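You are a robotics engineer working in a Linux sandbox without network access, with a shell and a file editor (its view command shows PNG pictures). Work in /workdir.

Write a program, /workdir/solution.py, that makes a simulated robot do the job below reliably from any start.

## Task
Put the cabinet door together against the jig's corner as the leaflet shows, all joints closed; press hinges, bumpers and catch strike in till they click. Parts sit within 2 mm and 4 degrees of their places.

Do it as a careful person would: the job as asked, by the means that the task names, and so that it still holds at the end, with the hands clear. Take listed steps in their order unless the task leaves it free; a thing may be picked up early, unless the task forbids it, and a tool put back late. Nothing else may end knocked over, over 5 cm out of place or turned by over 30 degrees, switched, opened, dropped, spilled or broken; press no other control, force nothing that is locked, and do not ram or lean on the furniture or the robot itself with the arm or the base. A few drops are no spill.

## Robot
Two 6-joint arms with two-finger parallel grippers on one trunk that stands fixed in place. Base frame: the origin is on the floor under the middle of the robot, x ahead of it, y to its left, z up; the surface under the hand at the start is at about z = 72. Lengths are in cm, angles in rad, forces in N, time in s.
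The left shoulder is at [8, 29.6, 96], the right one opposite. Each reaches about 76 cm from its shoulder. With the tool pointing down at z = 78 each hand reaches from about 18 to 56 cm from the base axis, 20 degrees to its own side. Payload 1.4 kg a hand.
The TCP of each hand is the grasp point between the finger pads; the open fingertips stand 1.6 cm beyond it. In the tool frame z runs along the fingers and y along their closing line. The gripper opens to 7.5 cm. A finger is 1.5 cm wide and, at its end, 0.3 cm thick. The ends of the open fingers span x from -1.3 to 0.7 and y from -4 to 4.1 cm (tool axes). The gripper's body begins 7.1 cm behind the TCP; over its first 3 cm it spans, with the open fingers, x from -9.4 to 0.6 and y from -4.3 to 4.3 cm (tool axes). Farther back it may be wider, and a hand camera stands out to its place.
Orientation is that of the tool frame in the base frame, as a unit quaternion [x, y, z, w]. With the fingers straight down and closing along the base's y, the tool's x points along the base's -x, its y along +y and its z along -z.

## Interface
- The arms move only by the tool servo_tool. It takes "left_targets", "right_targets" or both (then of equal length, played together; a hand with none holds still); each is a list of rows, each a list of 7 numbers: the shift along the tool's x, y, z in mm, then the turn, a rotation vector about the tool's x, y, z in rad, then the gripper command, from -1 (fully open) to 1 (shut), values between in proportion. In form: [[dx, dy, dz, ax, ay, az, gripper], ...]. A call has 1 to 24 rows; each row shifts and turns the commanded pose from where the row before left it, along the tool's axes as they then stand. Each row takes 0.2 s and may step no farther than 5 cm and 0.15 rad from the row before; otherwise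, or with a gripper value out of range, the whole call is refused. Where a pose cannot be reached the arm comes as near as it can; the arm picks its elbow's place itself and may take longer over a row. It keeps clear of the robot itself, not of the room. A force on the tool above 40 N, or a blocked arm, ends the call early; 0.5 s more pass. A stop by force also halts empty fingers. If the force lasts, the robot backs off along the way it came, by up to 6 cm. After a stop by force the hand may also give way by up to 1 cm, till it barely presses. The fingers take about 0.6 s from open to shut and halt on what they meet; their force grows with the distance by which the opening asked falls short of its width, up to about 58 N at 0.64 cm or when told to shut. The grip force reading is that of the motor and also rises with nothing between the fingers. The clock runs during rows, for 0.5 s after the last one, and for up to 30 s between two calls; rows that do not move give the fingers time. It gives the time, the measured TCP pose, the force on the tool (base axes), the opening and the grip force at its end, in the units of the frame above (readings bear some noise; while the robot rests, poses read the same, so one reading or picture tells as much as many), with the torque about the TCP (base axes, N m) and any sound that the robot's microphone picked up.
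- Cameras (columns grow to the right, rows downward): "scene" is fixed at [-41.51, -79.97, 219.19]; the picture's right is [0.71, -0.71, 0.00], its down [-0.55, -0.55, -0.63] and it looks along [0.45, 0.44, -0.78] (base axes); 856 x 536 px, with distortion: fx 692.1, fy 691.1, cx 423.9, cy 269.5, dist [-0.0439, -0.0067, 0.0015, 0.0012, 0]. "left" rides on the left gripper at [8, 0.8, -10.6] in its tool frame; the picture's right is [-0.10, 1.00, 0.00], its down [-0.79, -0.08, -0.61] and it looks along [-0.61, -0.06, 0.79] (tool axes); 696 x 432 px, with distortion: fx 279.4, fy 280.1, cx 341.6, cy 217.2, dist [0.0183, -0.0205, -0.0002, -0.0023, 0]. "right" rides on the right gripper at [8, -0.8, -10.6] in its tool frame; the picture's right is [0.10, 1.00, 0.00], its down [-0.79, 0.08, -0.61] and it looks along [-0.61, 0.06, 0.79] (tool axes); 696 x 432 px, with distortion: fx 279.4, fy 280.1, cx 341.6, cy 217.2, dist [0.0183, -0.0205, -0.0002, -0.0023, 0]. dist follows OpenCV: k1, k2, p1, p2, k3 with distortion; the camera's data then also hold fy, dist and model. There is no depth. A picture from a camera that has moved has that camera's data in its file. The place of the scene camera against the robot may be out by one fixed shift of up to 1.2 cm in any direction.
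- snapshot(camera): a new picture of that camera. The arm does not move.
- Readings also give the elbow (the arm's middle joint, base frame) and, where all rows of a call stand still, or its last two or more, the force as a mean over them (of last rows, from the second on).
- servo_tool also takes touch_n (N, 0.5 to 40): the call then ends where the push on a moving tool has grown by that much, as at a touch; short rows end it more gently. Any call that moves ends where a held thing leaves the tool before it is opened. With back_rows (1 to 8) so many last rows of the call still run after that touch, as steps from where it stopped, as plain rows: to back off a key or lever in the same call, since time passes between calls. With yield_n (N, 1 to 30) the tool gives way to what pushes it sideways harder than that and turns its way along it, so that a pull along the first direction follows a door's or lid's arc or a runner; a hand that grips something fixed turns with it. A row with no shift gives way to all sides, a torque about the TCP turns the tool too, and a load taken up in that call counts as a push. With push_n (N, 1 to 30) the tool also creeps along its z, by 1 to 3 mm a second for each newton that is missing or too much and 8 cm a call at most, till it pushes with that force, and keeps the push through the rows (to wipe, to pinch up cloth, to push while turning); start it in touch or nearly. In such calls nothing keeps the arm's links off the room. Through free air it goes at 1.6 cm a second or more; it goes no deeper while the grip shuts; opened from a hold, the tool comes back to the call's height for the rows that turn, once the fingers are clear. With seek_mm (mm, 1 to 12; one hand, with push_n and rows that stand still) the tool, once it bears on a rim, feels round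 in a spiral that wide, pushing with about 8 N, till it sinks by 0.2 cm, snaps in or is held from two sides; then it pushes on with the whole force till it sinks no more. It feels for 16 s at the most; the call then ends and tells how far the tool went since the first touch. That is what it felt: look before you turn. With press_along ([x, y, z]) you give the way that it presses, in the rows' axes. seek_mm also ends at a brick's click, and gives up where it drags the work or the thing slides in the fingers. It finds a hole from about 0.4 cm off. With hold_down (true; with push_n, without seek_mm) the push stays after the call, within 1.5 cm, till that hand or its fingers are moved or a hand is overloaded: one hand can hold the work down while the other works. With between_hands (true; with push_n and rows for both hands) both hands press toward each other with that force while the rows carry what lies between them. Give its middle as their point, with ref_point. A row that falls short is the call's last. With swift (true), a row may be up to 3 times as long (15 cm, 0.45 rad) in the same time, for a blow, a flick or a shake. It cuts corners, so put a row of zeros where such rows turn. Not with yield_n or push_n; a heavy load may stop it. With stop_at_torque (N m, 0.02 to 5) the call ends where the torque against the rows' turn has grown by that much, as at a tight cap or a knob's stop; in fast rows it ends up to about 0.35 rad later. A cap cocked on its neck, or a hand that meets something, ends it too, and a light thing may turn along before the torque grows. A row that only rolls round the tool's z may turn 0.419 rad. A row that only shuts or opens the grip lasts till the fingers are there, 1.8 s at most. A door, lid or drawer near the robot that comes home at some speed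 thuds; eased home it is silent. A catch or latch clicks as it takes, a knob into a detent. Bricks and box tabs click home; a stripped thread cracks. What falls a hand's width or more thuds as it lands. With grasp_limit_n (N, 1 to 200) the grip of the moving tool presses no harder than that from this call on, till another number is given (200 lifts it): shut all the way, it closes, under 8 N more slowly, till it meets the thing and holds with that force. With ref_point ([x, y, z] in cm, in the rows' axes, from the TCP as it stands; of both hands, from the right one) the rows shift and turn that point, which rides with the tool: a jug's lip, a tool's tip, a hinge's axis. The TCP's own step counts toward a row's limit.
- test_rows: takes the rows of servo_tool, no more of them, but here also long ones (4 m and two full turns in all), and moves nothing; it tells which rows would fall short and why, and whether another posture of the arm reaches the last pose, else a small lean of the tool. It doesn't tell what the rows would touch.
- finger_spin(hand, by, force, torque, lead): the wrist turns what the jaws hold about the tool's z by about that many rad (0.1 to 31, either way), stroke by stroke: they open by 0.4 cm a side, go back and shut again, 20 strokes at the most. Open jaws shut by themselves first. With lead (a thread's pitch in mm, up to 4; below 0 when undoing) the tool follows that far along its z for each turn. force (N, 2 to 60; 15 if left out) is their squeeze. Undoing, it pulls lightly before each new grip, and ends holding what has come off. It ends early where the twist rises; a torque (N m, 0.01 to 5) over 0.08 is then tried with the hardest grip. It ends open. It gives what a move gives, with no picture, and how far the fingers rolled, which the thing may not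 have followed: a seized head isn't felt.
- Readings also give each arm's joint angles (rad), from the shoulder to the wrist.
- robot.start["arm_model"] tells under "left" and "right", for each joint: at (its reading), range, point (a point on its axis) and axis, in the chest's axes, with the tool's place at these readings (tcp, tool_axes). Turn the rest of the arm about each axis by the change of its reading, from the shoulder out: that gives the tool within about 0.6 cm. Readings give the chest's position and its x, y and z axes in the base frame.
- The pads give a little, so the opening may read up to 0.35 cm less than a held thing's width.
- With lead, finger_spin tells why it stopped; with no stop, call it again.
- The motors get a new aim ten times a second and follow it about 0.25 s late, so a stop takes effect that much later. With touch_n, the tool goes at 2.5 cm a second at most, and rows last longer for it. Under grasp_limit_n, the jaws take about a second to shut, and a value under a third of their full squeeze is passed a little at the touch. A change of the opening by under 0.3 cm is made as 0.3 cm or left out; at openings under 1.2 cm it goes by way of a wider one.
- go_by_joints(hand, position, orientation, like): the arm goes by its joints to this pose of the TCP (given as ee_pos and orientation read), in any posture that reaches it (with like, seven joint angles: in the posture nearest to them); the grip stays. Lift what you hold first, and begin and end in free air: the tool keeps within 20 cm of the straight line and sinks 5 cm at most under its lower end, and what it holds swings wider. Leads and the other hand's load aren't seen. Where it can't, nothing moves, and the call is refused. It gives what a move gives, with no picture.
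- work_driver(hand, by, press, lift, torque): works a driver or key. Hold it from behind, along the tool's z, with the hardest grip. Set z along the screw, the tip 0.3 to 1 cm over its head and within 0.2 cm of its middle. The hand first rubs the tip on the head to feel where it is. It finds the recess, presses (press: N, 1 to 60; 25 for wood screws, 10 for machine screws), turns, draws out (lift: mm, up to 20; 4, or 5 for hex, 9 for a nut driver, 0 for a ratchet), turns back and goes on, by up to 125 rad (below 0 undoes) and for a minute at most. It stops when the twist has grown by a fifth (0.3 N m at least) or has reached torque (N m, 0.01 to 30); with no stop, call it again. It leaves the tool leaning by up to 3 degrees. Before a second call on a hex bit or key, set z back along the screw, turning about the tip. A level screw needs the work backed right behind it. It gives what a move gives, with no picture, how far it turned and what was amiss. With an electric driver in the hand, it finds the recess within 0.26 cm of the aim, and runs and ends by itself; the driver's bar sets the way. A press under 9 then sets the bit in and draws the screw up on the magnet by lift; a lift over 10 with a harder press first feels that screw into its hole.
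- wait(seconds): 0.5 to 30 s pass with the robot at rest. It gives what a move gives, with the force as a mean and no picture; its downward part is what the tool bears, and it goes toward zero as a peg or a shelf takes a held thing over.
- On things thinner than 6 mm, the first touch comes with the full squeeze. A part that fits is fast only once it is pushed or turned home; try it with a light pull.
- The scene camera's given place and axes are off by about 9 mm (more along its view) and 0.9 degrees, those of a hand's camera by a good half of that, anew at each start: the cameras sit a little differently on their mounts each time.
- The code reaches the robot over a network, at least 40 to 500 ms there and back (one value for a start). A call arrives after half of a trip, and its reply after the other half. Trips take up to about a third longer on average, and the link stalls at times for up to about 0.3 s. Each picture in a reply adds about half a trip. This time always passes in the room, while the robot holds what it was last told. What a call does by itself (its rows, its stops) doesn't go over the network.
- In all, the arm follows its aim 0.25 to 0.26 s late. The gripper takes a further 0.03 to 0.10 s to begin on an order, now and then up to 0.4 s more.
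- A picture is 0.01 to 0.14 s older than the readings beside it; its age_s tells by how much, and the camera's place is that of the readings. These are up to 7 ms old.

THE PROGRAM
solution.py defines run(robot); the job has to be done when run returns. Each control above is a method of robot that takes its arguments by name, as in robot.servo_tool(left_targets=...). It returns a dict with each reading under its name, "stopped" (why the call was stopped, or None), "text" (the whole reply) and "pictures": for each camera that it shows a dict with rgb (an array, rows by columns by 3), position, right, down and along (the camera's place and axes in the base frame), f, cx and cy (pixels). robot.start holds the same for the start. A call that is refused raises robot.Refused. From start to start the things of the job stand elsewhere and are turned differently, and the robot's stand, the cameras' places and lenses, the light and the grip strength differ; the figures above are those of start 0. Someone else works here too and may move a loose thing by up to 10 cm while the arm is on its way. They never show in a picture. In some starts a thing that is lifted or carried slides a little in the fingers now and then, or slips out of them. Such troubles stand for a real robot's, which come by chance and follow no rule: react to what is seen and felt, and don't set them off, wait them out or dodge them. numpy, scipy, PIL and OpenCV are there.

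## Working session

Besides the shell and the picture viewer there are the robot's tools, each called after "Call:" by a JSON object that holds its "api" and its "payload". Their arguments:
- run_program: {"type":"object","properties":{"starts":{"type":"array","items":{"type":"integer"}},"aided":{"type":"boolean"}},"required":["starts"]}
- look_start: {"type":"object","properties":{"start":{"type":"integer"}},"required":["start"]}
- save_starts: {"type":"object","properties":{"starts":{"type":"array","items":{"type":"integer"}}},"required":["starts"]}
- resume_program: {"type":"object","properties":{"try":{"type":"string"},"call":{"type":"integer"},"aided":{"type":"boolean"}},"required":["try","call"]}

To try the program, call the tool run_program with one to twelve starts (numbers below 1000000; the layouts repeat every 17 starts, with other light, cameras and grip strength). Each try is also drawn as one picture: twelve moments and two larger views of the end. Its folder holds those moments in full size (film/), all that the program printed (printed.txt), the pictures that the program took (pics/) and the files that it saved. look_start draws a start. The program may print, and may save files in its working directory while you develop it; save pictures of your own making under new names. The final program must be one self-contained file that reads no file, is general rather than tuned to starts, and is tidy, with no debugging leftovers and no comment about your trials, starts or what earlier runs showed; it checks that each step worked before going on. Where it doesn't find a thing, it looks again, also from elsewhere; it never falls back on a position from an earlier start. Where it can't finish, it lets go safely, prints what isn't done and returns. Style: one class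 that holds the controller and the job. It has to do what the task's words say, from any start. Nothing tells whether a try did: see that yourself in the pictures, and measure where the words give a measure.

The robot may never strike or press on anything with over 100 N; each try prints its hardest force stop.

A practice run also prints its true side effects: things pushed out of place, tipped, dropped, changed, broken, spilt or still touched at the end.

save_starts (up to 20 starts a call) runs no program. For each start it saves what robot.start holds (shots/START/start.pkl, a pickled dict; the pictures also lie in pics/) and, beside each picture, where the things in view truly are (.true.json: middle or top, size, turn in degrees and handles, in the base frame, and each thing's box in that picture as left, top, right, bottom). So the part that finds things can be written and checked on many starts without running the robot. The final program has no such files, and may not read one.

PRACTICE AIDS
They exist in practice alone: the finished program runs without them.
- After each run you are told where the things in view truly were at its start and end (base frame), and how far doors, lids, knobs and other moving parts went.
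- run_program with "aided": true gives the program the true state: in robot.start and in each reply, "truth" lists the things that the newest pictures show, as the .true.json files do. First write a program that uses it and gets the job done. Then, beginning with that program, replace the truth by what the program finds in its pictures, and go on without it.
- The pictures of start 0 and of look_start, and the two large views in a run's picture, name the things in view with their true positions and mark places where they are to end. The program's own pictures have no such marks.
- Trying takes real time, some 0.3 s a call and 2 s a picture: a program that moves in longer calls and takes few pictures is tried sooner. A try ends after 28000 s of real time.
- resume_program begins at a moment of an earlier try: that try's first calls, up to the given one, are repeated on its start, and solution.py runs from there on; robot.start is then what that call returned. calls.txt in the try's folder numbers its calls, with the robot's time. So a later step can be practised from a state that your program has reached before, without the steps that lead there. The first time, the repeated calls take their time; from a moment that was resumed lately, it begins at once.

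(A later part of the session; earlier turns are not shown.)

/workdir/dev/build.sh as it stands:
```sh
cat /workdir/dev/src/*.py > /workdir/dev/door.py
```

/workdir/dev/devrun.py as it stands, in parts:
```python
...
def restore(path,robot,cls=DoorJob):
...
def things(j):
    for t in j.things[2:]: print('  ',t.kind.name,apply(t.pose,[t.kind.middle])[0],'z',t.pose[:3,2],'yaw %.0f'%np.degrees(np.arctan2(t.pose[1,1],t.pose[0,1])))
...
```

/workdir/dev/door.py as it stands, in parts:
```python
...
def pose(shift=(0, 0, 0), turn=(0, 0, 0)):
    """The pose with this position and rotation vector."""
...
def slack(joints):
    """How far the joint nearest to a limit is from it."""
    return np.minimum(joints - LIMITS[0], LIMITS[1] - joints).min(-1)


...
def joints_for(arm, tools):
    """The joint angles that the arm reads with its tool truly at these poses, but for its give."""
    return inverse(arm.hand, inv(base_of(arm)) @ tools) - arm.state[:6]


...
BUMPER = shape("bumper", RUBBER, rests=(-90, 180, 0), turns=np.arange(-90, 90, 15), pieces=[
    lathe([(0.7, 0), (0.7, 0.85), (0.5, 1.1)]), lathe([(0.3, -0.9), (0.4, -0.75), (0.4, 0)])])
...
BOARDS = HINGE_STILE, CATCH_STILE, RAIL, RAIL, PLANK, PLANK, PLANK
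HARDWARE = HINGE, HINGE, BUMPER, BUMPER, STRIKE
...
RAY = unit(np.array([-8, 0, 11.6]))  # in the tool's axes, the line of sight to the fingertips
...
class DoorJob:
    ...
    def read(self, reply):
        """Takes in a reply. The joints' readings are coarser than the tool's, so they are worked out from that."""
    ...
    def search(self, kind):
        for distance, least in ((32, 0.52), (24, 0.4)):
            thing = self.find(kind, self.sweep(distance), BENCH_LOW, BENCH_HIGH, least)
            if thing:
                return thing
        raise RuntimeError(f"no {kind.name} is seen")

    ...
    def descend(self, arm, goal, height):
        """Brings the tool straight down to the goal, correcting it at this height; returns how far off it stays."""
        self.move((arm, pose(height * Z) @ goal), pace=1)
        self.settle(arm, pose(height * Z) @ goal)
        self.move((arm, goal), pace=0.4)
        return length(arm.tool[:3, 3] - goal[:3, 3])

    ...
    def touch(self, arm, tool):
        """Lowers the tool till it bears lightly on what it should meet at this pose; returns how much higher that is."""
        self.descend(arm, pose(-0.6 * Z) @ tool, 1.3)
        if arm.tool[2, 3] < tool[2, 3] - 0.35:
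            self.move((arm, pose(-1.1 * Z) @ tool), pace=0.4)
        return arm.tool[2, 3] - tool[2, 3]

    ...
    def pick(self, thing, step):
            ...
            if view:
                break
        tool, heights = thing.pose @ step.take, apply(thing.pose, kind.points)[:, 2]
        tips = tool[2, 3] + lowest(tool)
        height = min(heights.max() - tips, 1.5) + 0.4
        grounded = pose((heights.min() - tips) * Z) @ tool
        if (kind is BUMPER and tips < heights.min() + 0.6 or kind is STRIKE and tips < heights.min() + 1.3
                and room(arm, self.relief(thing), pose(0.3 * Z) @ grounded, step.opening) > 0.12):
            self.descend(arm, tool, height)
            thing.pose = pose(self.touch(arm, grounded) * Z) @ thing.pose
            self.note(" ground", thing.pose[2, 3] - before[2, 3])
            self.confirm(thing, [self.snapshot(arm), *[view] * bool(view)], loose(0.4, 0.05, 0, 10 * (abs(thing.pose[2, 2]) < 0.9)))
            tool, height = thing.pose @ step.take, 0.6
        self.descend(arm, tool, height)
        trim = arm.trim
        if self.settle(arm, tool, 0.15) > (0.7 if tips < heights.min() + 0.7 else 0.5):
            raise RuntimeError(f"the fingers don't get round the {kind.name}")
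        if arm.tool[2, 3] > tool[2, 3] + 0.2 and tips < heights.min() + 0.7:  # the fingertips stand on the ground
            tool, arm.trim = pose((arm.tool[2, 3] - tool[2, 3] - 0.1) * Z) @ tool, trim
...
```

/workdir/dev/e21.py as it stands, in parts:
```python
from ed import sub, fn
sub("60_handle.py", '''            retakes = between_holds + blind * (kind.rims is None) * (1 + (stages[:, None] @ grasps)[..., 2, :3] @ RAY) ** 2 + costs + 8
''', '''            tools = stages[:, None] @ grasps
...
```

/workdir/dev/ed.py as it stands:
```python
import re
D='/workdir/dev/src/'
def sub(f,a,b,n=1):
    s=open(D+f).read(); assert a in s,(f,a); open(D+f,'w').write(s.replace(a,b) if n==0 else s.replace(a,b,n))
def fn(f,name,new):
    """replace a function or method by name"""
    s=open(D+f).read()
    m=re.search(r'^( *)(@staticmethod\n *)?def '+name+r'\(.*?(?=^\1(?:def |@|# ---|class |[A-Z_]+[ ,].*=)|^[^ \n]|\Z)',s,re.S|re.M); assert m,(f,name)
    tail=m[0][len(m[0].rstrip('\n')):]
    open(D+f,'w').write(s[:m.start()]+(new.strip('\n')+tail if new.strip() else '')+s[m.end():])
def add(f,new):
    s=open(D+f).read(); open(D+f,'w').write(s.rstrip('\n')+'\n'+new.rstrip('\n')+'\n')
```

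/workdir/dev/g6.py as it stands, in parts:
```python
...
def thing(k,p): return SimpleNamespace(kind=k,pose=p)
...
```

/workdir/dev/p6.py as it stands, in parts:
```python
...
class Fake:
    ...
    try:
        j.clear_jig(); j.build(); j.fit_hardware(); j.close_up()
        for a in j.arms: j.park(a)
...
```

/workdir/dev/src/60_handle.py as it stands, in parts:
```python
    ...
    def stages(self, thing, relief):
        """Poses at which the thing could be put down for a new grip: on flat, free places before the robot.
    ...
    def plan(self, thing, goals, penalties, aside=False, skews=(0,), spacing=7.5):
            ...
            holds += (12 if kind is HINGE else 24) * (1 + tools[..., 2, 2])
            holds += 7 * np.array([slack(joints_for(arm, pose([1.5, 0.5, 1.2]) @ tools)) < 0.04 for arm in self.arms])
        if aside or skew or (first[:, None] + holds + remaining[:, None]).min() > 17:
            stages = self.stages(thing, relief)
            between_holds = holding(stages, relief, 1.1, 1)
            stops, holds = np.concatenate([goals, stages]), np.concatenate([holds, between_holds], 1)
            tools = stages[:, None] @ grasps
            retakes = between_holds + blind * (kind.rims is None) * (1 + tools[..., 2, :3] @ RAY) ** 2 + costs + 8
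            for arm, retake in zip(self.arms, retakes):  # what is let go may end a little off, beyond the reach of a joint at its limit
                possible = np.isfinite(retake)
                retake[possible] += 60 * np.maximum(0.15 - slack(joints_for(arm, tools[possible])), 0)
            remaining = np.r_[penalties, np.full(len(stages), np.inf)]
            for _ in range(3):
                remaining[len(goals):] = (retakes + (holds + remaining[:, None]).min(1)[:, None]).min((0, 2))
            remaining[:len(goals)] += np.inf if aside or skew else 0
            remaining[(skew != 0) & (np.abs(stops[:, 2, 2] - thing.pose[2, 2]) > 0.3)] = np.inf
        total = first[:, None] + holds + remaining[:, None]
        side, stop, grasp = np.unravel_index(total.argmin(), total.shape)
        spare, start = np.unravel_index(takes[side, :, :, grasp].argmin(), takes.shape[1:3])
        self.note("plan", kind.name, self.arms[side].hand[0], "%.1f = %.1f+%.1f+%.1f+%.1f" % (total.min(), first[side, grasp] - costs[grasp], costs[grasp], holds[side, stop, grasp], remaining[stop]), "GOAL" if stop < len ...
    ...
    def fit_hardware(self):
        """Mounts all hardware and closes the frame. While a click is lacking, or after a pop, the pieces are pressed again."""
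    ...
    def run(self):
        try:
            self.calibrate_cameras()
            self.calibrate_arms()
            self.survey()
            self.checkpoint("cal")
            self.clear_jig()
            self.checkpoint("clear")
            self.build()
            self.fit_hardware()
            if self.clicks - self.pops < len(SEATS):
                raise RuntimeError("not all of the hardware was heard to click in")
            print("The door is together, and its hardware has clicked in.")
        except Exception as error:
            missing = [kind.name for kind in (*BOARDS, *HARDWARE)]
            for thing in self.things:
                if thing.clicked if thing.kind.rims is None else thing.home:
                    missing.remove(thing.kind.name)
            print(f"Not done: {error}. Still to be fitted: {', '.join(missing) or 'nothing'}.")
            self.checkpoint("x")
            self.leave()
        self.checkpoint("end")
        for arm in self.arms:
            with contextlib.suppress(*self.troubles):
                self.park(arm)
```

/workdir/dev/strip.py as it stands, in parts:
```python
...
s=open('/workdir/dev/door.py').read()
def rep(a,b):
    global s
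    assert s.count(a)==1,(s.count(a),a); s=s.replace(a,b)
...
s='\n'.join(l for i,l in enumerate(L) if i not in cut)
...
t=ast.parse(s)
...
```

View /workdir/v/a.png

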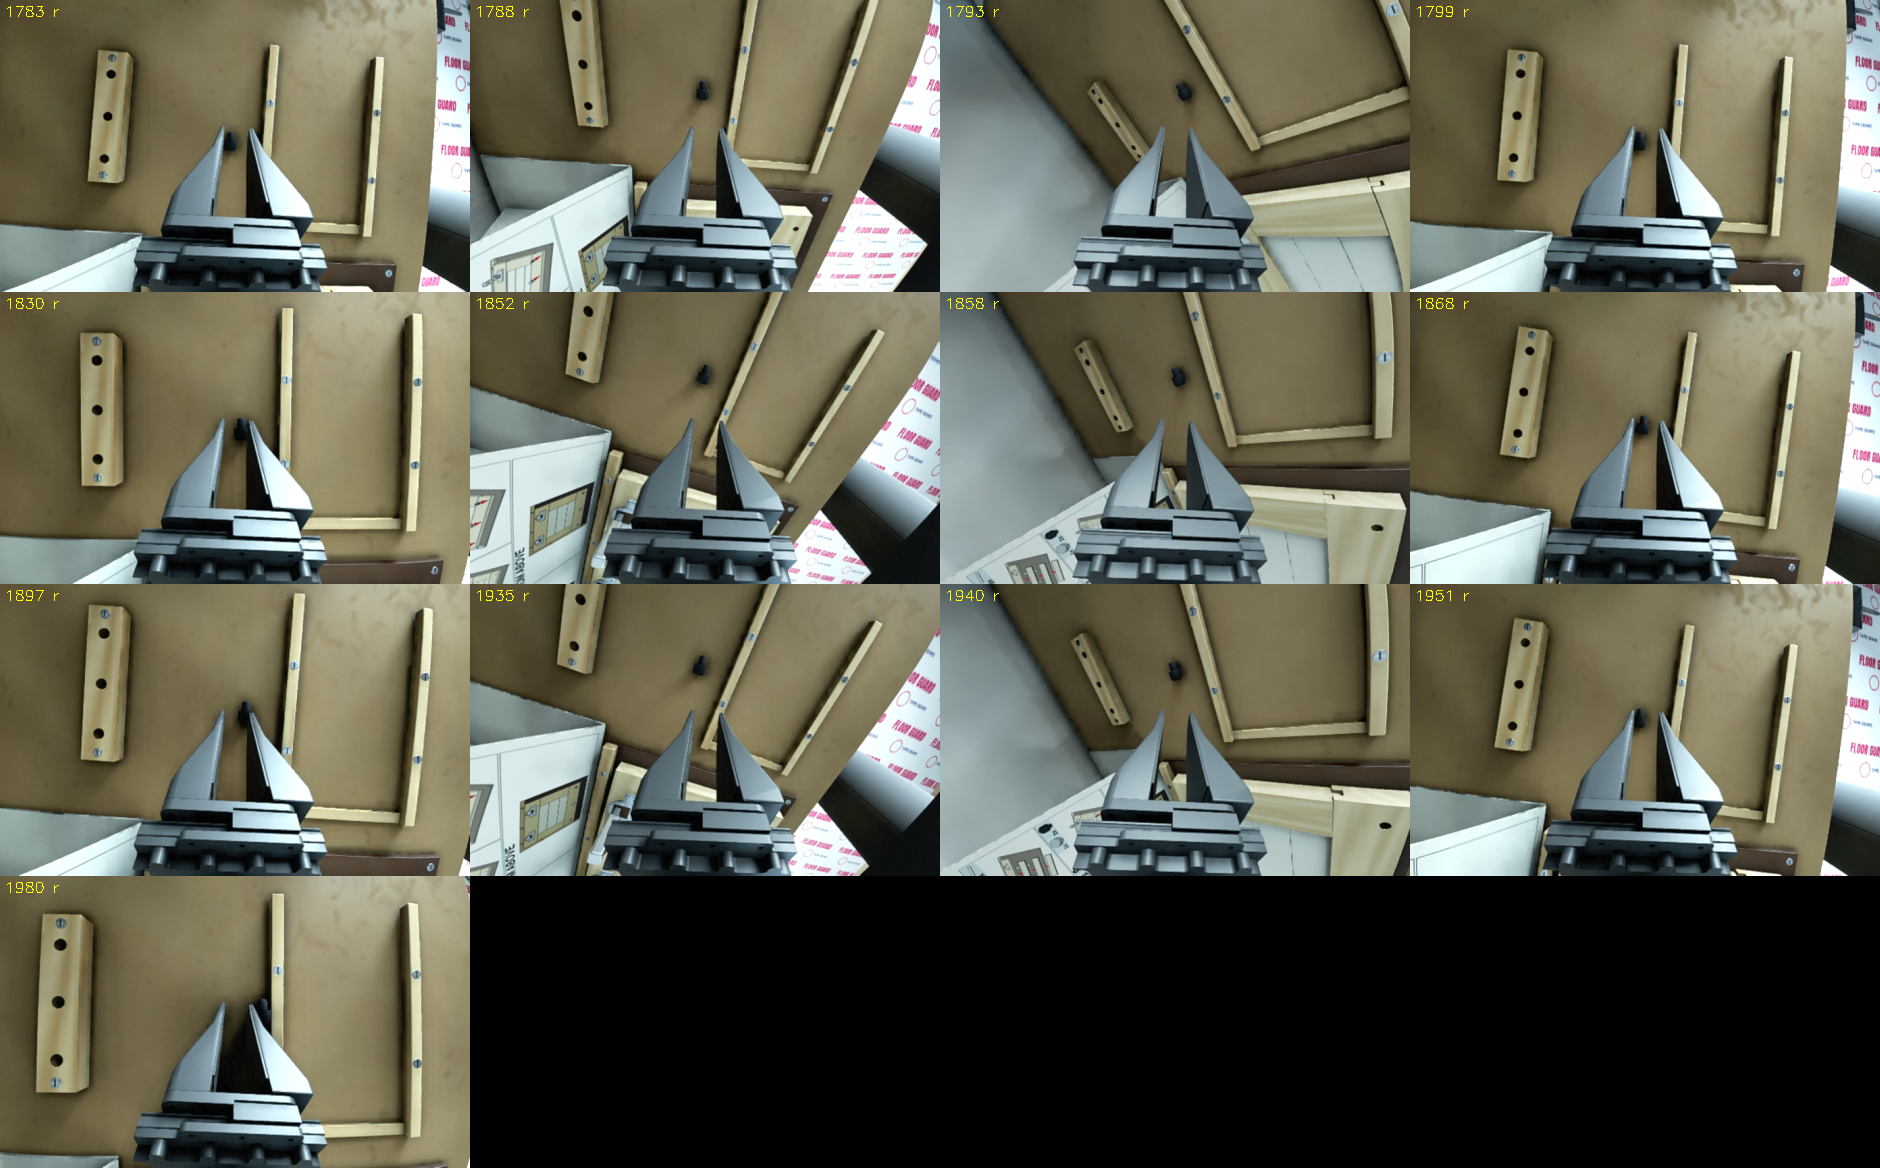

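View /workdir/runs/049_start162/film/08_1837s.png

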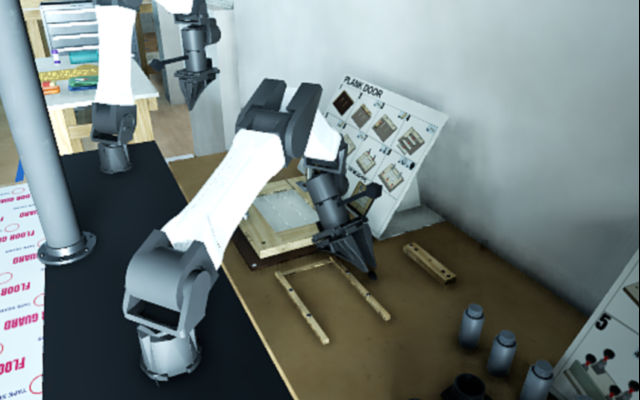

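```bash
cd /workdir/dev; grep -n -A22 '^def judged\|^def freedom_of\|^def fitted' src/*.py | cut -d- -f3- | cut -c1-170; grep -n -A22 '^def inverse\|^def joints_for' src/10_robot.py | cut -c1-170; grep -n 'STIFFNESS\|^WRIST\|^LINKS\|FRICTION' src/10_robot.py; cat pw.py; awk '$2>1798 && $2<2000' ../runs/049_start162/calls.txt | awk '{printf "%s:%s ", $2, substr($4,1,4)}'
```

```text
src/30_find.py:238:def freedom_of(kind, frame):
    """How a part's pose may differ from the way that it was taken to lie."""
    if kind.rims is None:
        return loose(0.6, 0.3, 5, 10) if kind is HINGE else loose(0.5, 0.1, 0, 15)
    return loose(0.6, 0.4, 8, 3) if kind is PLANK or tilted(frame) else loose(0.6, 0, 0, 4)


def viewing_distance(kind):
    return 18 + length(kind.points).max() / 2


src/30_find.py:249:def fitted(kind, guess, views, plain, freedom, reach):
    """The pose fitted from a guess, its score (about 1 for the real thing, below 0.5 for none) and the share of its edges seen.

    The plain views are the same ones without what looks like the part's material but is something else.
    """
    count = 3 if kind.rims is None else 6
    frame, share = fit_edges(kind, guess, best_views(views, kind, guess, count), freedom, reach)
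    if kind.rims is not None:
        return frame, share, share
    cover = overlaps(kind, [frame], np.zeros((1, 3)), best_views(plain, kind, guess, count)).item()
    return frame, 1.45 * share ** 0.3 * cover ** 1.5, share


src/30_find.py:262:def judged(kind, guess, views, plain):
    """As fitted, but it also counts whether a board's marks are there and whether hardware lies as it mostly does."""
    frame, score, _ = fitted(kind, guess, views, plain, freedom_of(kind, guess), 0.5 if kind.rims is None else 0.8)
    if len(kind.marks):
        score *= 0.55 + 0.55 * marks_seen(kind, frame, best_views(views, kind, frame, 6))
    elif kind.rims is None and abs(frame[2, 2] - kind.rests[int(kind is HINGE), 2, 2]) > 0.3:
        score *= 0.86
    if kind is STRIKE:
        score *= 0.62 + 0.38 * head_seen(frame, best_views(views, kind, frame, 3))
    return frame, score * (1.15 if kind is BUMPER else 1)


def exposed(thing, relief):
    """The thing's kind without those rims that lie against or under something else, and those pieces that are in a hole."""
    kind = SimpleNamespace(**vars(thing.kind))
    if kind.rims is not None:
        points = apply(thing.pose, kind.rims[:, 0])
        kind.rims = kind.rims[points[:, 2] > under(relief, points)[:, 2] + 0.1]
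    elif thing.home:
        kind.pieces = [piece for piece in kind.pieces if piece[:, 2].max() > 0]
    return kind
64:def inverse(hand, tool):
65-    """The joint angles for a tool pose, elbow up. Out of reach, the elbow's angle falls outside its limits."""
66-    link = mirrored(hand, tool) @ pose(WRIST) @ DOWN
67-    x, y, z = np.moveaxis(link[..., :3, 3] - LINKS[0], -1, 0)
68-    swing = -np.arctan2(y, x)
69-    wrist = pose(turn=np.multiply.outer(swing, Z)) @ link
70-    pitch = np.arctan2(wrist[..., 0, 2], wrist[..., 2, 2])
71-    out = np.hypot(x, y) - LINKS[1, 0] - LINKS[4, 2] * np.sin(pitch)
72-    up = z - LINKS[4, 2] * np.cos(pitch)
73-    upper, fore = length(LINKS[2]), length(LINKS[3])
74-    bend = np.arccos(np.clip((out ** 2 + up ** 2 - upper ** 2 - fore ** 2) / (2 * upper * fore), -1, 1))
75-    lift = np.arctan2(out, up) - np.arctan2(fore * np.sin(bend), upper + fore * np.cos(bend))
76-    elbow = bend + np.arctan2(LINKS[3, 2], LINKS[3, 0])
77-    side = np.pi / 2 - np.arcsin(np.clip(wrist[..., 1, 2], -1, 1))
78-    roll = np.arctan2(wrist[..., 1, 0], wrist[..., 1, 1])
79-    return np.stack([swing, lift, elbow, pitch + np.pi - lift - elbow, side, roll], -1)
80-
81-
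82-def slack(joints):
83-    """How far the joint nearest to a limit is from it."""
84-    return np.minimum(joints - LIMITS[0], LIMITS[1] - joints).min(-1)
85-
86-
--
121:def joints_for(arm, tools):
122-    """The joint angles that the arm reads with its tool truly at these poses, but for its give."""
123-    return inverse(arm.hand, inv(base_of(arm)) @ tools) - arm.state[:6]
124-
125-
126-def tool_for(arm, joints):
127-    return base_of(arm) @ forward(arm.hand, joints + arm.state[:6])[..., -1, :, :]
128-
129-
130-def off_body(points):
131-    """How far points in the robot's frame are from its platform, the arms' feet and the mast."""
132-    x, y, z = np.moveaxis(points, -1, 0)
133-    above = np.minimum(z - 85, np.minimum(np.hypot(x - 6, np.abs(y) - 30) - 7, np.hypot(x, y) - 9))
134-    return np.maximum(np.maximum(x - 16.8, np.abs(y) - 44.5), above)
135-
136-
137-def eased(count):
138-    parts = np.linspace(0, 1, count + 1)
139-    return 0.4 * parts + 0.6 * parts ** 2 * (3 - 2 * parts)
140-
141-
142-def between(arm, start, end, parts):
143-    """Poses between two, as the joints turn evenly; where the tool turns little, it keeps to the straight line."""
4:LINKS = np.array([[6, 30, 96], [2, 0, 0], [0, 0, 26.4], [24.5, 0, 6], [0, 0, -7.4], [0, 0, 0]])
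9:WRIST = np.array([-4.4, 0, -16.63])
13:FRICTION = np.array([3, 6, 5.5, 5, 4.5, 4]) / 1000  # how far each joint trails its command
14:STIFFNESS = np.array([75, 75, 75, 11, 11, 10]) * 100  # N cm for each rad that a joint is off its command
from pv import *
import json
from devrun import *
for t,n,f in pics(sys.argv[1]):
    if float(sys.argv[2])<=t<=float(sys.argv[3]):
        d=json.load(open(f[:-3]+'json'));h=f.split('_')[-1][:-4]
        c=np.eye(4);c[:3,:3]=np.array([d['right'],d['down'],d['along']]).T;c[:3,3]=d['position']
        tool=c@inv(drawn_mount(h)); q=inverse(h,tool)
        print('%.0f'%t,h[0],'tcp',tool[:3,3].round(1),'z',tool[:3,2],'x',tool[:3,0],'heel',apply(tool,[[-10.7,0,-10.1]])[0].round(1),'q',q,'slack %.2f'%slack(q))
1799.0:wait 1799.3:snap 1802.0:serv 1803.6:serv 1805.3:serv 1806.8:serv 1808.2:serv 1809.6:serv 1811.0:serv 1813.8:serv 1815.5:serv 1817.1:serv 1818.7:serv 1820.4:serv 1822.0:serv 1823.6:serv 1825.2:serv 1828.6:serv 1829.9:wait 1830.2:snap 1833.7:serv 1835.2:serv 1836.6:serv 1838.0:serv 1839.7:serv 1841.2:serv 1842.8:serv 1844.4:serv 1845.8:serv 1848.2:serv 1850.8:serv 1852.1:wait 1852.4:snap 1856.0:serv 1857.3:wait 1857.6:snap 1863.4:serv 1866.8:serv 1868.1:wait 1868.4:snap 1870.9:serv 1872.3:serv 1873.8:serv 1875.2:serv 1876.6:serv 1878.0:serv 1879.5:serv 1882.1:serv 1883.7:serv 1885.1:serv 1886.5:serv 1887.9:serv 1889.3:serv 1890.8:serv 1892.3:serv 1895.2:serv 1896.5:wait 1896.8:snap 1899.9:serv 1901.3:serv 1902.7:serv 1904.2:serv 1905.6:serv 1907.0:serv 1908.4:serv 1910.1:serv 1911.5:serv 1912.9:serv 1914.3:serv 1915.7:serv 1917.1:serv 1918.5:serv 1920.0:serv 1921.6:serv 1923.2:serv 1924.6:serv 1927.0:serv 1929.6:serv 1930.9:wait 1931.9:go_b 1933.5:serv 1934.8:wait 1935.1:snap 1938.8:serv 1940.1:wait 1940.4:snap 1946.2:serv 1949.5:serv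 1950.9:wait 1951.2:snap 1954.3:serv 1955.9:serv 1957.5:serv 1959.1:serv 1960.8:serv 1962.4:serv 1964.0:serv 1967.3:serv 1968.3:go_b 1970.3:serv 1974.0:serv 1977.8:serv 1979.1:wait 1979.5:snap 1981.8:serv 1985.4:serv 1987.2:serv 1989.1:serv 1990.9:serv 1992.7:serv 1994.5:serv 1996.4:serv 1997.9:serv 
```

```bash
cd /workdir/runs; grep -A5 -B3 -E ' ground (0\.9|0\.89|1\.4)' 04[0-8]_start*/printed.txt | cut -c1-230; cd ../dev; cat > e22.py <<'EOF'
from ed import sub, fn
sub("60_handle.py", '''            for arm, retake in zip(self.arms, retakes):  # what is let go may end a little off, beyond the reach of a joint at its limit
                possible = np.isfinite(retake)
                retake[possible] += 60 * np.maximum(0.15 - slack(joints_for(arm, tools[possible])), 0)
''', '''            for arm, retake in zip(self.arms, retakes):  # what is let go may end a little off, so the arm wants reach to spare
                possible = np.isfinite(retake)
                retake[possible] += 15 * np.maximum(1.05 - joints_for(arm, tools[possible])[:, 2], 0)
''')
sub("60_handle.py", '''                if thing.clicked if thing.kind.rims is None else thing.home:
''', '''                if thing.home and (thing.clicked or thing.kind in BOARDS):
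''')
EOF
python3 e22.py; sh build.sh; sed -i 's/j.fit_hardware(); j.close_up()/j.fit_hardware()/' p6.py;  timeout 300 python3 p6.py 9 > /tmp/p9b.txt 2>&1 & timeout 300 python3 p6.py 0 > /tmp/p0b.txt 2>&1; wait; grep -h -E 'plan|cpu|FAIL|DRAG' /tmp/p9b.txt | cut -c1-220 | tail -15; echo; grep -h -E 'plan|cpu|FAIL|DRAG' /tmp/p0b.txt | cut -c1-220| tail -18
```

```text
047_start149/printed.txt-  cpu 122 rss 291
047_start149/printed.txt-[1860] plan bumper r 33.5 = 3.4+1.7+1.1+27.3 stage [ -6.5 -43.9   0.1] 0.0 z [ 0.08  0.25 -0.97] [-0.   -0.26 -0.97] cam 0.3 0.3 w 1.4 0.6 
047_start149/printed.txt-[1874]   fit bumper 0.34 0.32 [-0.01 -0.18  0.   -0.    0.   -0.11] [  8.65 -42.9    0.23]
047_start149/printed.txt:[1897]  ground 0.8976877949569148
047_start149/printed.txt-[1898]   fit bumper 0.36 0.29 [-0.18  0.1   0.   -0.   -0.   -0.18] [  8.47 -42.8    1.13]
047_start149/printed.txt-[1916] FAILED RuntimeError("the fingers don't get round the bumper")
047_start149/printed.txt-[1927] again bumper 0.57 [  8.36 -42.86   0.87]
047_start149/printed.txt-[1927] find bumper 0.68 [  9.04 -42.5    0.13] [-0.06  1.    0.  ]
047_start149/printed.txt-[1927] find bumper 0.49 [ 14.57 -32.59   0.09] [-1.    0.02  0.  ]
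--
048_start155/printed.txt-[2042]   fit bumper 0.57 0.59 [-0.15  0.08  0.   -0.   -0.    0.09] [-25.85 -16.83   0.82]
048_start155/printed.txt-[2054] again bumper 0.99 [-25.84 -17.02   0.99]
048_start155/printed.txt-[2064]   fit bumper 0.64 0.63 [ 0.09 -0.18  0.   -0.   -0.    0.07] [-25.74 -17.19   0.99]
048_start155/printed.txt:[2080]  ground 1.4195361358774843
048_start155/printed.txt-[2081]   fit bumper 0.02 0.13 [-0.02  0.25 -0.   -0.    0.    0.01] [-25.77 -16.94   2.24]
048_start155/printed.txt-[2086] FAILED RuntimeError("the fingers don't get round the bumper")
048_start155/printed.txt-[2099] OFF [-0.53 -1.04 -0.97 -0.04  0.02 -0.  ] True
048_start155/printed.txt-[2113] again bumper 0.24 [-25.69 -17.     2.12]
048_start155/printed.txt-[2113] find bumper 0.84 [-25.75 -17.03   0.65] [ 0.26 -0.96  0.  ]
  [711] plan catch stile l 3.8 = 1.1+1.6+1.1+0.0 GOAL [-21.8 -15.3   1. ] 1.0 z [ 0. -0. -1.] [-0. -0. -1.] cam -0.0 -0.0 w 5.5 1.9 
  [815] plan hinge r 31.6 = 1.9+1.4+1.3+27.1 stage [-14.  -55.4   1.3] -0.3 z [ 0.25  0.02 -0.97] [ 0.    0.26 -0.97] cam -0.3 -0.3 w 1.7 2.8 
  [815] plan hinge r 19.4 = 3.8+2.3+1.3+12.1 stage [-14.  -25.5   3.1] 1.0 z [ 0.57 -0.16 -0.81] [-0.46  0.8  -0.38] cam -0.6 0.9 w 1.7 2.8 
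  [815] plan hinge r 19.4 = 3.8+2.3+1.3+12.1 stage [-14.  -25.5   3.1] 1.0 z [ 0.57 -0.16 -0.81] [-0.46  0.8  -0.38] cam -0.6 0.9 w 1.7 2.8 
  [856] plan hinge l 4.0 = 1.5+1.0+1.5+0.0 GOAL [-2.2 -6.   1.9] 1.0 z [ 0.07 -0.11 -0.99] [ 0.13  0.   -0.99] cam -0.1 -0.1 w 1.7 2.8 
  [910] plan hinge r 31.8 = 1.9+1.4+1.3+27.2 stage [-14.  -55.4   1.3] -0.3 z [ 0.25  0.02 -0.97] [ 0.    0.26 -0.97] cam -0.3 -0.3 w 1.7 2.8 
  [946] plan hinge r 19.2 = 2.4+1.8+2.8+12.3 stage [-14.  -25.5   3.1] 1.0 z [ 0.   -0.61 -0.79] [ 0.    0.92 -0.38] cam 0.6 -0.9 w 1.7 1.1 
  [982] plan hinge l 4.2 = 1.5+1.0+1.7+0.0 GOAL [ -2.2 -22.    1.9] 1.0 z [-0.   -0.13 -0.99] [ 0.13  0.   -0.99] cam -0.1 -0.1 w 1.7 2.8 
  [1041] plan catch strike r 18.8 = 8.0+1.3+9.6+0.0 GOAL [-21.2 -14.    2.3] 1.0 z [ 0.61  0.05 -0.79] [ 0.16  0.59 -0.79] cam -0.6 -0.6 w 1.8 1.9 
  [1108] plan bumper l inf = inf+2.7+inf+0.0 GOAL [-21.2  -2.5   1.9] 1.0 z [ 0.5  -0.86  0.  ] [-0.  0.  1.] cam 0.0 0.0 w 1.4 0.6 
  [1108] plan bumper r 35.2 = 1.6+0.0+1.4+32.2 stage [-14.  -20.9   1.9] 0.0 z [-0.  0. -1.] [ 0. -0. -1.] cam -0.0 -0.0 w 1.4 1.9 
  [1152] plan bumper l 23.5 = 12.8+2.3+8.4+0.0 GOAL [-21.2  -2.5   2.3] 1.0 z [ 0.61 -0.35 -0.71] [-0.18 -0.68 -0.71] cam -0.7 0.7 w 1.4 1.1 
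  [1219] plan bumper r 51.0 = 15.0+1.1+2.8+32.1 stage [ -6.5 -43.9   0.1] 0.0 z [ 0.53  0.47 -0.71] [ 0.    0.71 -0.71] cam -0.7 -0.7 w 1.4 0.9 SKEW -10
  [1278] plan bumper r 20.8 = 3.6+2.1+15.1+0.0 GOAL [-21.2 -25.5   2.3] 1.0 z [-0.   -0.61 -0.79] [-0.21  0.77 -0.61] cam 0.6 -0.8 w 1.4 0.6 
cpu 84 calls 650 t 1461

   DRAG [0.  1.5 0. ]
  [765] plan catch stile l 4.5 = 1.2+1.7+1.7+0.0 GOAL [-21.8 -15.3   1. ] 1.0 z [ 0.13 -0.   -0.99] [-0.   -0.13 -0.99] cam -0.1 -0.1 w 5.5 1.1 
  [879] plan hinge r 31.8 = 1.6+1.8+1.2+27.3 stage [-16.5 -55.4   1.3] -0.3 z [ 0.08  0.   -1.  ] [-0. -0. -1.] cam -0.0 -0.0 w 1.7 2.8 
  [879] plan hinge r 40.5 = 7.1+1.4+4.8+27.3 stage [ -6.5 -55.4   1.3] -0.3 z [ 0.41  0.45 -0.79] [ 0.    0.61 -0.79] cam -0.6 -0.6 w 1.7 1.9 
  [879] plan hinge r 31.8 = 1.6+1.8+1.2+27.3 stage [-16.5 -55.4   1.3] -0.3 z [ 0.08  0.   -1.  ] [-0. -0. -1.] cam -0.0 -0.0 w 1.7 2.8 
  [914] plan hinge r 19.3 = 2.4+1.8+2.8+12.3 stage [ -9.  -25.5   3.1] 1.0 z [-0.   -0.61 -0.79] [ 0.    0.92 -0.38] cam 0.6 -0.9 w 1.7 1.1 
  [955] plan hinge l 4.2 = 1.7+1.0+1.5+0.0 GOAL [-2.2 -6.   1.9] 1.0 z [-0.   -0.13 -0.99] [ 0.13  0.   -0.99] cam -0.1 -0.1 w 1.7 2.8 
  [1014] plan hinge r 40.3 = 7.1+1.4+2.6+29.3 stage [ -6.5 -55.4   1.3] -0.3 z [ 0.41  0.45 -0.79] [ 0.3   0.53 -0.79] cam -0.6 -0.6 w 1.7 1.9 
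  [1054] plan hinge r 21.8 = 2.3+2.3+4.7+12.5 stage [ -9.  -25.5   3.1] 1.0 z [-0.25 -0.43 -0.87] [ 0.48  0.84 -0.26] cam 0.5 -1.0 w 1.7 1.1 
  [1092] plan hinge l 4.5 = 1.8+1.0+1.6+0.0 GOAL [ -2.2 -22.    1.9] 1.0 z [-0.07 -0.11 -0.99] [ 0.13  0.   -0.99] cam -0.1 -0.1 w 1.7 2.8 
  [1154] plan catch strike r 4.4 = 1.2+0.5+2.7+0.0 GOAL [-21.2 -14.    2.3] 1.0 z [-0.08 -0.25 -0.97] [-0.22  0.13 -0.97] cam 0.3 0.3 w 1.8 1.1 
  [1226] plan bumper l inf = inf+2.7+inf+0.0 GOAL [-21.2  -2.5   1.9] 1.0 z [-0.78 -0.63  0.  ] [-0.  0.  1.] cam 0.0 0.0 w 1.4 0.6 
  [1226] plan bumper l inf = inf+2.7+inf+0.0 GOAL [-21.2  -2.5   1.9] 1.0 z [-0.76 -0.66  0.  ] [-0.  0.  1.] cam 0.0 0.0 w 1.4 0.6 
  [1226] plan bumper r 36.5 = 2.0+0.0+1.7+32.7 stage [ -9.  -20.9   1.9] 0.0 z [ 0.1   0.08 -0.99] [ 0.13  0.   -0.99] cam -0.1 -0.1 w 1.4 1.9 
  [1267] plan bumper l 24.0 = 13.3+2.3+8.4+0.0 GOAL [-21.2  -2.5   2.3] 1.0 z [ 0.71 -0.   -0.71] [-0.35 -0.61 -0.71] cam -0.7 0.7 w 1.4 1.1 
  [1334] plan bumper r 32.7 = 3.8+0.2+1.4+27.3 stage [ -6.5 -43.9   0.1] 0.0 z [ 0.2   0.17 -0.97] [ 0.    0.26 -0.97] cam -0.3 -0.3 w 1.4 1.1 
  [1378] plan bumper r 19.3 = 2.1+2.1+15.1+0.0 GOAL [-21.2 -25.5   2.3] 1.0 z [ 0.    0.61 -0.79] [-0.4   0.69 -0.61] cam 0.6 -0.8 w 1.4 1.1 
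cpu 84 calls 687 t 1581
```

```bash
cd /workdir/runs; python3 - <<'EOF'
import glob,re
for f in sorted(glob.glob('04[0-8]_start*/printed.txt')):
    L=open(f).read().split('\n')
    for i,l in enumerate(L):
        if 'plan bumper' in l and re.search(r'stage \[ *-[\d.]+ +-4\d',l):
            nxt=[k for k in range(i+1,len(L)) if 'plan ' in L[k]]
            if not nxt: continue
            k=nxt[0]; m=re.search(r'z \[([^\]]*)\]',L[k])
            z=list(map(float,m[1].split()))
            if z[1]<-0.3:
                print(f[:12],re.search(r'stage \[[^\]]*\]',l)[0],L[k][:140]); print('      ',[x[:60] for x in L[k+1:k+8] if re.search('ground|closed|FAILED',x)])
EOF
grep -n 'def between' -A18 ../dev/src/10_robot.py; sed -n 40,62p ../dev/src/10_robot.py
```

```text
041_start76/ stage [-16.5 -46.2   0.1] [1796] plan bumper l 23.6 = 12.8+2.3+8.5+0.0 GOAL [-20.8  -2.6   2.3] 1.0 z [-0.35 -0.61 -0.71] [-0.19 -0.68 -0.71] cam -0.7 0.7 w 1.4 1.1 
       ['[1873]  ground 0.1279579018872361', '[1889]  closed 1.25 [ 0.06 -0.11  0.02 -0.01 -0.    0.  ]']
042_start100 stage [-16.5 -46.2   0.1] [3094] plan bumper r 19.4 = 2.5+2.1+14.8+0.0 GOAL [-22.3 -25.6   2.3] 1.0 z [ 0.   -0.61 -0.79] [-0.37  0.7  -0.61] cam 0.6 -0.8 w 1.4 0.6 
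       []
047_start144 stage [-16.5 -46.2   0.1] [1512] plan bumper l 23.7 = 13.0+2.3+8.5+0.0 GOAL [-21.2  -2.6   2.3] 1.0 z [-0.36 -0.61 -0.71] [-0.18 -0.68 -0.71] cam -0.7 0.7 w 1.4 1.1 
       ['[1542]  ground 0.14501581931072172', '[1550]  closed 1.26 [-0.08  0.14 -0.03  0.    0.   -0.  ]']
047_start145 stage [ -6.5 -43.9   0.1] [1984] plan bumper r 21.4 = 4.2+2.1+15.1+0.0 GOAL [-21.6 -25.6   2.3] 1.0 z [ 0.17 -0.58 -0.79] [-0.2   0.77 -0.61] cam 0.6 -0.8 w 1.4 0.6 
       ['[2004]  ground 0.13431251404769262', '[2018]  closed 1.27 [ 0.08  0.05  0.03 -0.    0.   -0.  ]']
048_start158 stage [-14.  -46.2   0.1] [2278] plan bumper l 24.8 = 14.1+2.3+8.4+0.0 GOAL [-21.2  -2.4   2.3] 1.0 z [ 0.   -0.71 -0.71] [-0.18 -0.68 -0.71] cam -0.7 0.7 w 1.4 0.6 
       ['[2314]  ground 0.03263896869477689', '[2325]  closed 1.25 [ 0.01 -0.02  0.08  0.   -0.    0.  ]']
142:def between(arm, start, end, parts):
143-    """Poses between two, as the joints turn evenly; where the tool turns little, it keeps to the straight line."""
144-    parts = parts[:, None]
145-    path = tool_for(arm, joints_for(arm, start) * (1 - parts) + joints_for(arm, end) * parts)
146-    if length(twist_between(start, end)[3:]) < 0.3:
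147-        path[:, :3, 3] = start[:3, 3] * (1 - parts) + end[:3, 3] * parts
148-    return path
149-
150-
151-def reachable_steps(start, path):
152-    """The path with its first poses drawn toward the start, so that no step is longer than a row may be."""
153-    path = path.copy()
154-    for i, goal in enumerate(path):
155-        step = twist_between(start, goal)
156-        start = path[i] = nudged(start, step / max(1, length(step[:3]) / 4.9, length(step[3:]) / 0.148))
157-    return path
158-
159-

def aimed(x, y, z, yaw=0, pitch=0, lean=0):
    """A tool pose: fingers down, then leant to the left, pitched outward and turned about the vertical."""
    return pose([x, y, z]) @ turned(Z, yaw) @ turned(Y, -pitch) @ turned(X, lean) @ DOWN


def drawn_mount(hand):
    """The camera's pose in the tool frame by the robot's data."""
    side = HANDS[hand]
    right, along = np.array([-0.0975 * side, 0.9952, 0]), np.array([-0.6083, -0.0596 * side, 0.7915])
    axes = np.column_stack([right, np.cross(along, right), along])
    return pose([8, 0.8 * side, -10.6], Rotation.from_matrix(axes).as_rotvec())


def forward(hand, joints):
    """The frames of the six joints and of the tool."""
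    frame, frames = np.eye(4), []
    for i in range(6):
        frame = frame @ pose(LINKS[i], np.multiply.outer(joints[..., i] - ZEROS[i], AXES[i]))
        frames.append(frame)
    frames.append(frame @ DOWN @ pose(-WRIST))
    return mirrored(hand, np.stack(frames, -3))
```

```bash
cd /workdir/dev; cat > e23.py <<'EOF'
from ed import sub, fn
sub("60_handle.py", '''            self.descend(arm, tool, height)
            thing.pose = pose(self.touch(arm, grounded) * Z) @ thing.pose
''', '''            rise = self.touch(arm, grounded) if self.descend(arm, tool, height) < 1.1 else np.inf
            if rise > 0.8:
                raise RuntimeError(f"the hand meets something on its way down to the {kind.name}")
            thing.pose = pose(rise * Z) @ thing.pose
''')
EOF
python3 e23.py; sh build.sh; python3 strip.py; diff tidy_C.py tidy.py; cp tidy.py door.py; timeout 300 python3 p6.py 2 > /tmp/pa.txt 2>&1 & timeout 300 python3 p6.py 7 > /tmp/pb.txt 2>&1; wait; cat /tmp/pa.txt /tmp/pb.txt | cut -c1-200
```

```text
unused in commands {'self', 'target'}
unused in locate_jig {'self'}
unused in check_hold {'self'}
unused in hover {'self'}
never used []
attributes never read set()
lines 2363 longest 140 over 140: 0 prints 8
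330a331
> # The second rail is aimed short for the same reason: once it is too far in, it cannot be drawn back.
336c337
<         (RAIL, pose([-11.5, -25.6, 0.95], np.pi * Z), [[-1.7, -1.6, 0]], [(X, 4), (Y, 0), (X, 5)]),
---
>         (RAIL, pose([-11.5, -25.7, 0.95], np.pi * Z), [[-1.7, -1.5, 0]], [(X, 4), (Y, 0), (X, 5)]),
1708c1709
<         for step in thing.tried:
---
>         for count, step in enumerate(thing.tried):
1710c1711
<             failures[int(step.arm is self.right)] += 3 * np.exp(-unlike ** 2)
---
>             failures[int(step.arm is self.right)] += (3 + 5 * count * (kind.rims is None)) * np.exp(-unlike ** 2)
1741c1742,1746
<             retakes = between_holds + blind * (kind.rims is None) * (1 + (stages[:, None] @ grasps)[..., 2, :3] @ RAY) ** 2 + costs + 8
---
>             tools = stages[:, None] @ grasps
>             retakes = between_holds + blind * (kind.rims is None) * (1 + tools[..., 2, :3] @ RAY) ** 2 + costs + 8
>             for arm, retake in zip(self.arms, retakes):  # what is let go may end a little off, so the arm wants reach to spare
>                 possible = np.isfinite(retake)
>                 retake[possible] += 15 * np.maximum(1.05 - joints_for(arm, tools[possible])[:, 2], 0)
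1819,1820c1824,1827
<             self.descend(arm, tool, height)
<             thing.pose = pose(self.touch(arm, grounded) * Z) @ thing.pose
---
>             rise = self.touch(arm, grounded) if self.descend(arm, tool, height) < 1.1 else np.inf
>             if rise > 0.8:
>                 raise RuntimeError(f"the hand meets something on its way down to the {kind.name}")
>             thing.pose = pose(rise * Z) @ thing.pose
2238a2246,2247
>         goals = pose([[0, 0, 0 if thing.kind is HINGE else 0.4]]) @ stile.pose @ pose(seat)
>         step = None if thing.home else self.fetch(thing, goals, np.zeros(1))
2241,2242c2250
<             if not thing.home:
<                 step = self.fetch(thing, pose([[0, 0, 0 if thing.kind is HINGE else 0.4]]) @ stile.pose @ pose(seat), np.zeros(1))
---
>             if step:
2270c2278
<         """Mounts all hardware. While a click is lacking, or one piece was heard to pop out, they are pressed again."""
---
>         """Mounts all hardware and closes the frame. While a click is lacking, or after a pop, the pieces are pressed again."""
2279,2281c2287,2292
<         for each, (thing, *place) in itertools.product((False, False, True), fittings):
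<             if self.clicks - self.pops < len(SEATS) and (each or not thing.clicked):
<                 self.attempt(self.mount, thing, *place)
---
>         self.close_up()
>         if self.clicks - self.pops < len(SEATS):
>             for each, (thing, *place) in itertools.product((False, False, True), fittings):
>                 if self.clicks - self.pops < len(SEATS) and (each or not thing.clicked):
>                     self.attempt(self.mount, thing, *place)
>             self.close_up()
2304c2315
<                     if right_rail.pose[1, 3] < right_rail.goal[1, 3] - 0.12:
---
>                     if right_rail.pose[1, 3] < right_rail.goal[1, 3] - 0.08:
2336d2346
<             self.close_up()
2343c2353
<                 if thing.clicked if thing.kind.rims is None else thing.home:
---
>                 if thing.home and (thing.clicked or thing.kind in BOARDS):
layout 2 (56.4, 18.8) real
     static 24 N q3 0.95
     static 24 N q3 0.85
     static 22 N q3 0.96
     static 23 N q3 0.98
     static 27 N q3 1.48
     static 40 N q3 2.11
     static 34 N q3 1.95
cpu 70 calls 643 t 1471
layout 7 (51.4, 13.8) real
     static 25 N q3 0.91
     static 26 N q3 1.13
     static 26 N q3 1.15
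     static 26 N q3 1.08
     static 33 N q3 1.86
     static 42 N q3 2.21
     static 42 N q3 2.19
cpu 76 calls 725 t 1671
```

```bash
cd /workdir/dev; cat q11.py | head -40; cat q9.py | head -40
```

```text
import sys; sys.argv=sys.argv[:1]
from devrun import *
real=DoorJob.insert
exec(open('p6.py').read())
DoorJob.insert=real; QUIET=('  fit',' closed',' swept',' wiggled',' touched',' at')
j=restore('/workdir/runs/048_start154/ck_b7.pkl',None); j.robot=Fake(j);j.troubles=(RuntimeError,)
for a in j.arms: a.command=a.reading;a.trim*=0;a.held=None;a.asked=a.opening
j.read(j.robot.rep())
ot=DoorJob.touch
def t2(s,arm,tool):
    r=ot(s,arm,tool)
    if arm.held: print('touch',arm.held.pose[:3,3])
    return r
DoorJob.touch=t2
j.fit_hardware(); j.close_up()
import sys; RUNS=sys.argv[1:]; sys.argv=sys.argv[:1]
from devrun import *
exec(open('p6.py').read())
for r in RUNS:
    j=restore(f'/workdir/runs/{r}/ck_h5.pkl',None); j.robot=Fake(j);j.troubles=(RuntimeError,)
    for a in j.arms: a.command=a.reading;a.trim*=0;a.held=None;a.asked=a.opening
    j.read(j.robot.rep())
    c=j.all(CATCH_STILE)[0]; shift_to(c,pose([-.8,-.8,0])@c.goal)
    print(r,flush=True)
    try: j.close_up(); print('done t',j.robot.t)
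    except RuntimeError as e: print('FAIL',e)
```

```bash
cd /workdir/dev; cat > e24.py <<'EOF'
from ed import sub, fn
sub("60_handle.py", '''            tools = stages[:, None] @ grasps
            retakes = between_holds + blind * (kind.rims is None) * (1 + tools[..., 2, :3] @ RAY) ** 2 + costs + 8
            for arm, retake in zip(self.arms, retakes):  # what is let go may end a little off, so the arm wants reach to spare
                possible = np.isfinite(retake)
                retake[possible] += 15 * np.maximum(1.05 - joints_for(arm, tools[possible])[:, 2], 0)
''', '''            retakes = between_holds + blind * (kind.rims is None) * (1 + (stages[:, None] @ grasps)[..., 2, :3] @ RAY) ** 2 + costs + 8
''')
EOF
python3 e24.py; sh build.sh; python3 strip.py; cat > q21.py <<'EOF'
# layout 9: second bumper fails twice on the way down; the strike clicks late
import sys; sys.argv=sys.argv[:1]
from devrun import *
exec(open('p6.py').read())
j=restore('/workdir/runs/047_start145/ck_b7.pkl',None); j.robot=Fake(j);j.troubles=(RuntimeError,)
for a in j.arms: a.command=a.reading;a.trim*=0;a.held=None;a.asked=a.opening
j.read(j.robot.rep())
ot=DoorJob.touch
def t2(s,arm,tool):
    r=ot(s,arm,tool)
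    if not arm.held and tool[1,3]<-40 and tool[0,3]<0 and tool[1,2]<-.4 and s.step.thing.kind is BUMPER: print('BLOCKED',tool[:3,2]); return 2
    return r
DoorJob.touch=t2
n=[0]
def bear(s,arm,tool):
    if arm.held: return
    if abs(tool[1,3]+14)<2 and n[0]<7: n[0]+=1; return
    s.clicks+=1
DoorJob.bear_down=bear
oc=DoorJob.close_up
def cu(s): print('CLOSE UP',s.clicks); oc(s)
DoorJob.close_up=cu
j.fit_hardware(); print('clicks',j.clicks,[(t.kind.name,t.home,t.clicked) for t in j.things[2:] if t.kind in HARDWARE], j.robot.t)
EOF
timeout 300 python3 q21.py 2>&1 | grep -E 'plan|BLOCKED|CLOSE|clicks|After|Error|Trace|File|DRAG' | cut -c1-200
```

```text
unused in commands {'target', 'self'}
unused in locate_jig {'self'}
unused in check_hold {'self'}
unused in hover {'self'}
never used []
attributes never read set()
lines 2359 longest 140 over 140: 0 prints 8
  [0] plan hinge r 31.6 = 1.9+1.4+1.3+27.1 stage [-14.  -55.4   1.3] -0.3 z [ 0.25  0.02 -0.97] [ 0.    0.26 -0.97] cam -0.3 -0.3 w 1.7 2.8 
  [0] plan hinge r 19.4 = 3.8+2.3+1.3+12.1 stage [-14.  -25.5   3.1] 1.0 z [ 0.57 -0.16 -0.81] [-0.46  0.8  -0.38] cam -0.6 0.9 w 1.7 2.8 
  [0] plan hinge r 19.4 = 3.8+2.3+1.3+12.1 stage [-14.  -25.5   3.1] 1.0 z [ 0.57 -0.16 -0.81] [-0.46  0.8  -0.38] cam -0.6 0.9 w 1.7 2.8 
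  [43] plan hinge l 4.0 = 1.5+1.0+1.5+0.0 GOAL [-2.2 -6.   1.9] 1.0 z [ 0.07 -0.11 -0.99] [ 0.13  0.   -0.99] cam -0.1 -0.1 w 1.7 2.8 
  [96] plan hinge r 31.8 = 1.9+1.4+1.3+27.2 stage [-14.  -55.4   1.3] -0.3 z [ 0.25  0.02 -0.97] [ 0.    0.26 -0.97] cam -0.3 -0.3 w 1.7 2.8 
  [133] plan hinge r 19.2 = 2.4+1.8+2.8+12.3 stage [-14.  -25.5   3.1] 1.0 z [ 0.   -0.61 -0.79] [ 0.    0.92 -0.38] cam 0.6 -0.9 w 1.7 1.1 
  [169] plan hinge l 4.2 = 1.5+1.0+1.7+0.0 GOAL [ -2.2 -22.    1.9] 1.0 z [-0.   -0.13 -0.99] [ 0.13  0.   -0.99] cam -0.1 -0.1 w 1.7 2.8 
  [228] plan catch strike r 18.8 = 8.0+1.3+9.6+0.0 GOAL [-21.2 -14.    2.3] 1.0 z [ 0.61  0.05 -0.79] [ 0.16  0.59 -0.79] cam -0.6 -0.6 w 1.8 1.9 
  [334] plan bumper l inf = inf+2.7+inf+0.0 GOAL [-21.2  -2.5   1.9] 1.0 z [ 0.5  -0.86  0.  ] [-0.  0.  1.] cam 0.0 0.0 w 1.4 0.6 
  [334] plan bumper r 35.2 = 1.6+0.0+1.4+32.2 stage [-14.  -20.9   1.9] 0.0 z [-0.  0. -1.] [ 0. -0. -1.] cam -0.0 -0.0 w 1.4 1.9 
  [378] plan bumper l 23.5 = 12.8+2.3+8.4+0.0 GOAL [-21.2  -2.5   2.3] 1.0 z [ 0.61 -0.35 -0.71] [-0.18 -0.68 -0.71] cam -0.7 0.7 w 1.4 1.1 
  [445] plan bumper r 47.7 = 15.0+1.1+2.8+28.8 stage [ -6.5 -43.9   0.1] 0.0 z [ 0.53  0.47 -0.71] [ 0.    0.71 -0.71] cam -0.7 -0.7 w 1.4 0.9 SKEW -10
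  [504] plan bumper r 20.8 = 3.6+2.1+15.1+0.0 GOAL [-21.2 -25.5   2.3] 1.0 z [-0.   -0.61 -0.79] [-0.21  0.77 -0.61] cam 0.6 -0.8 w 1.4 0.6 
BLOCKED [-0.    -0.609 -0.793]
After 519 s a step has failed: the hand meets something on its way down to the bumper.
  [532] plan bumper r 23.8 = 6.6+2.1+15.1+0.0 GOAL [-21.2 -25.5   2.3] 1.0 z [-0.   -0.61 -0.79] [-0.21  0.77 -0.61] cam 0.6 -0.8 w 1.4 0.6 
BLOCKED [-0.    -0.609 -0.793]
After 546 s a step has failed: the hand meets something on its way down to the bumper.
  [560] plan bumper r 30.1 = 1.4+0.2+1.2+27.3 stage [ -6.5 -43.9   0.1] 0.0 z [ 0.    0.26 -0.97] [-0.   -0.26 -0.97] cam 0.3 0.3 w 1.4 1.1 
  [609] plan bumper r 23.5 = 12.8+2.3+8.4+0.0 GOAL [-21.2 -25.5   2.3] 1.0 z [-0.    0.71 -0.71] [-0.5   0.5  -0.71] cam -0.7 0.7 w 1.4 0.6 
CLOSE UP 4
CLOSE UP 5
clicks 5 [('hinge', True, True), ('hinge', True, True), ('bumper', True, True), ('bumper', True, True), ('catch strike', True, True)] 911.6999999999948
```

```bash
cd /workdir/dev; sh build.sh; python3 strip.py; cp tidy.py tidy_D.py; cp tidy.py ../solution.py; cp -r src src_bak21; python3 -m py_compile ../solution.py && python3 -m pyflakes ../solution.py; grep -c 'note(\|checkpoint' ../solution.py; pkill -f p6.py; free -m | head -2; df -h /workdir | tail -1
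```

```text
unused in commands {'target', 'self'}
unused in locate_jig {'self'}
unused in check_hold {'self'}
unused in hover {'self'}
never used []
attributes never read set()
lines 2359 longest 140 over 140: 0 prints 8
0
               total        used        free      shared  buff/cache   available
Mem:            3984         387        3442          13         410        3597
/dev/vda        252G  9.1G   73G  12% /
python3.13: No module named pyflakes
```

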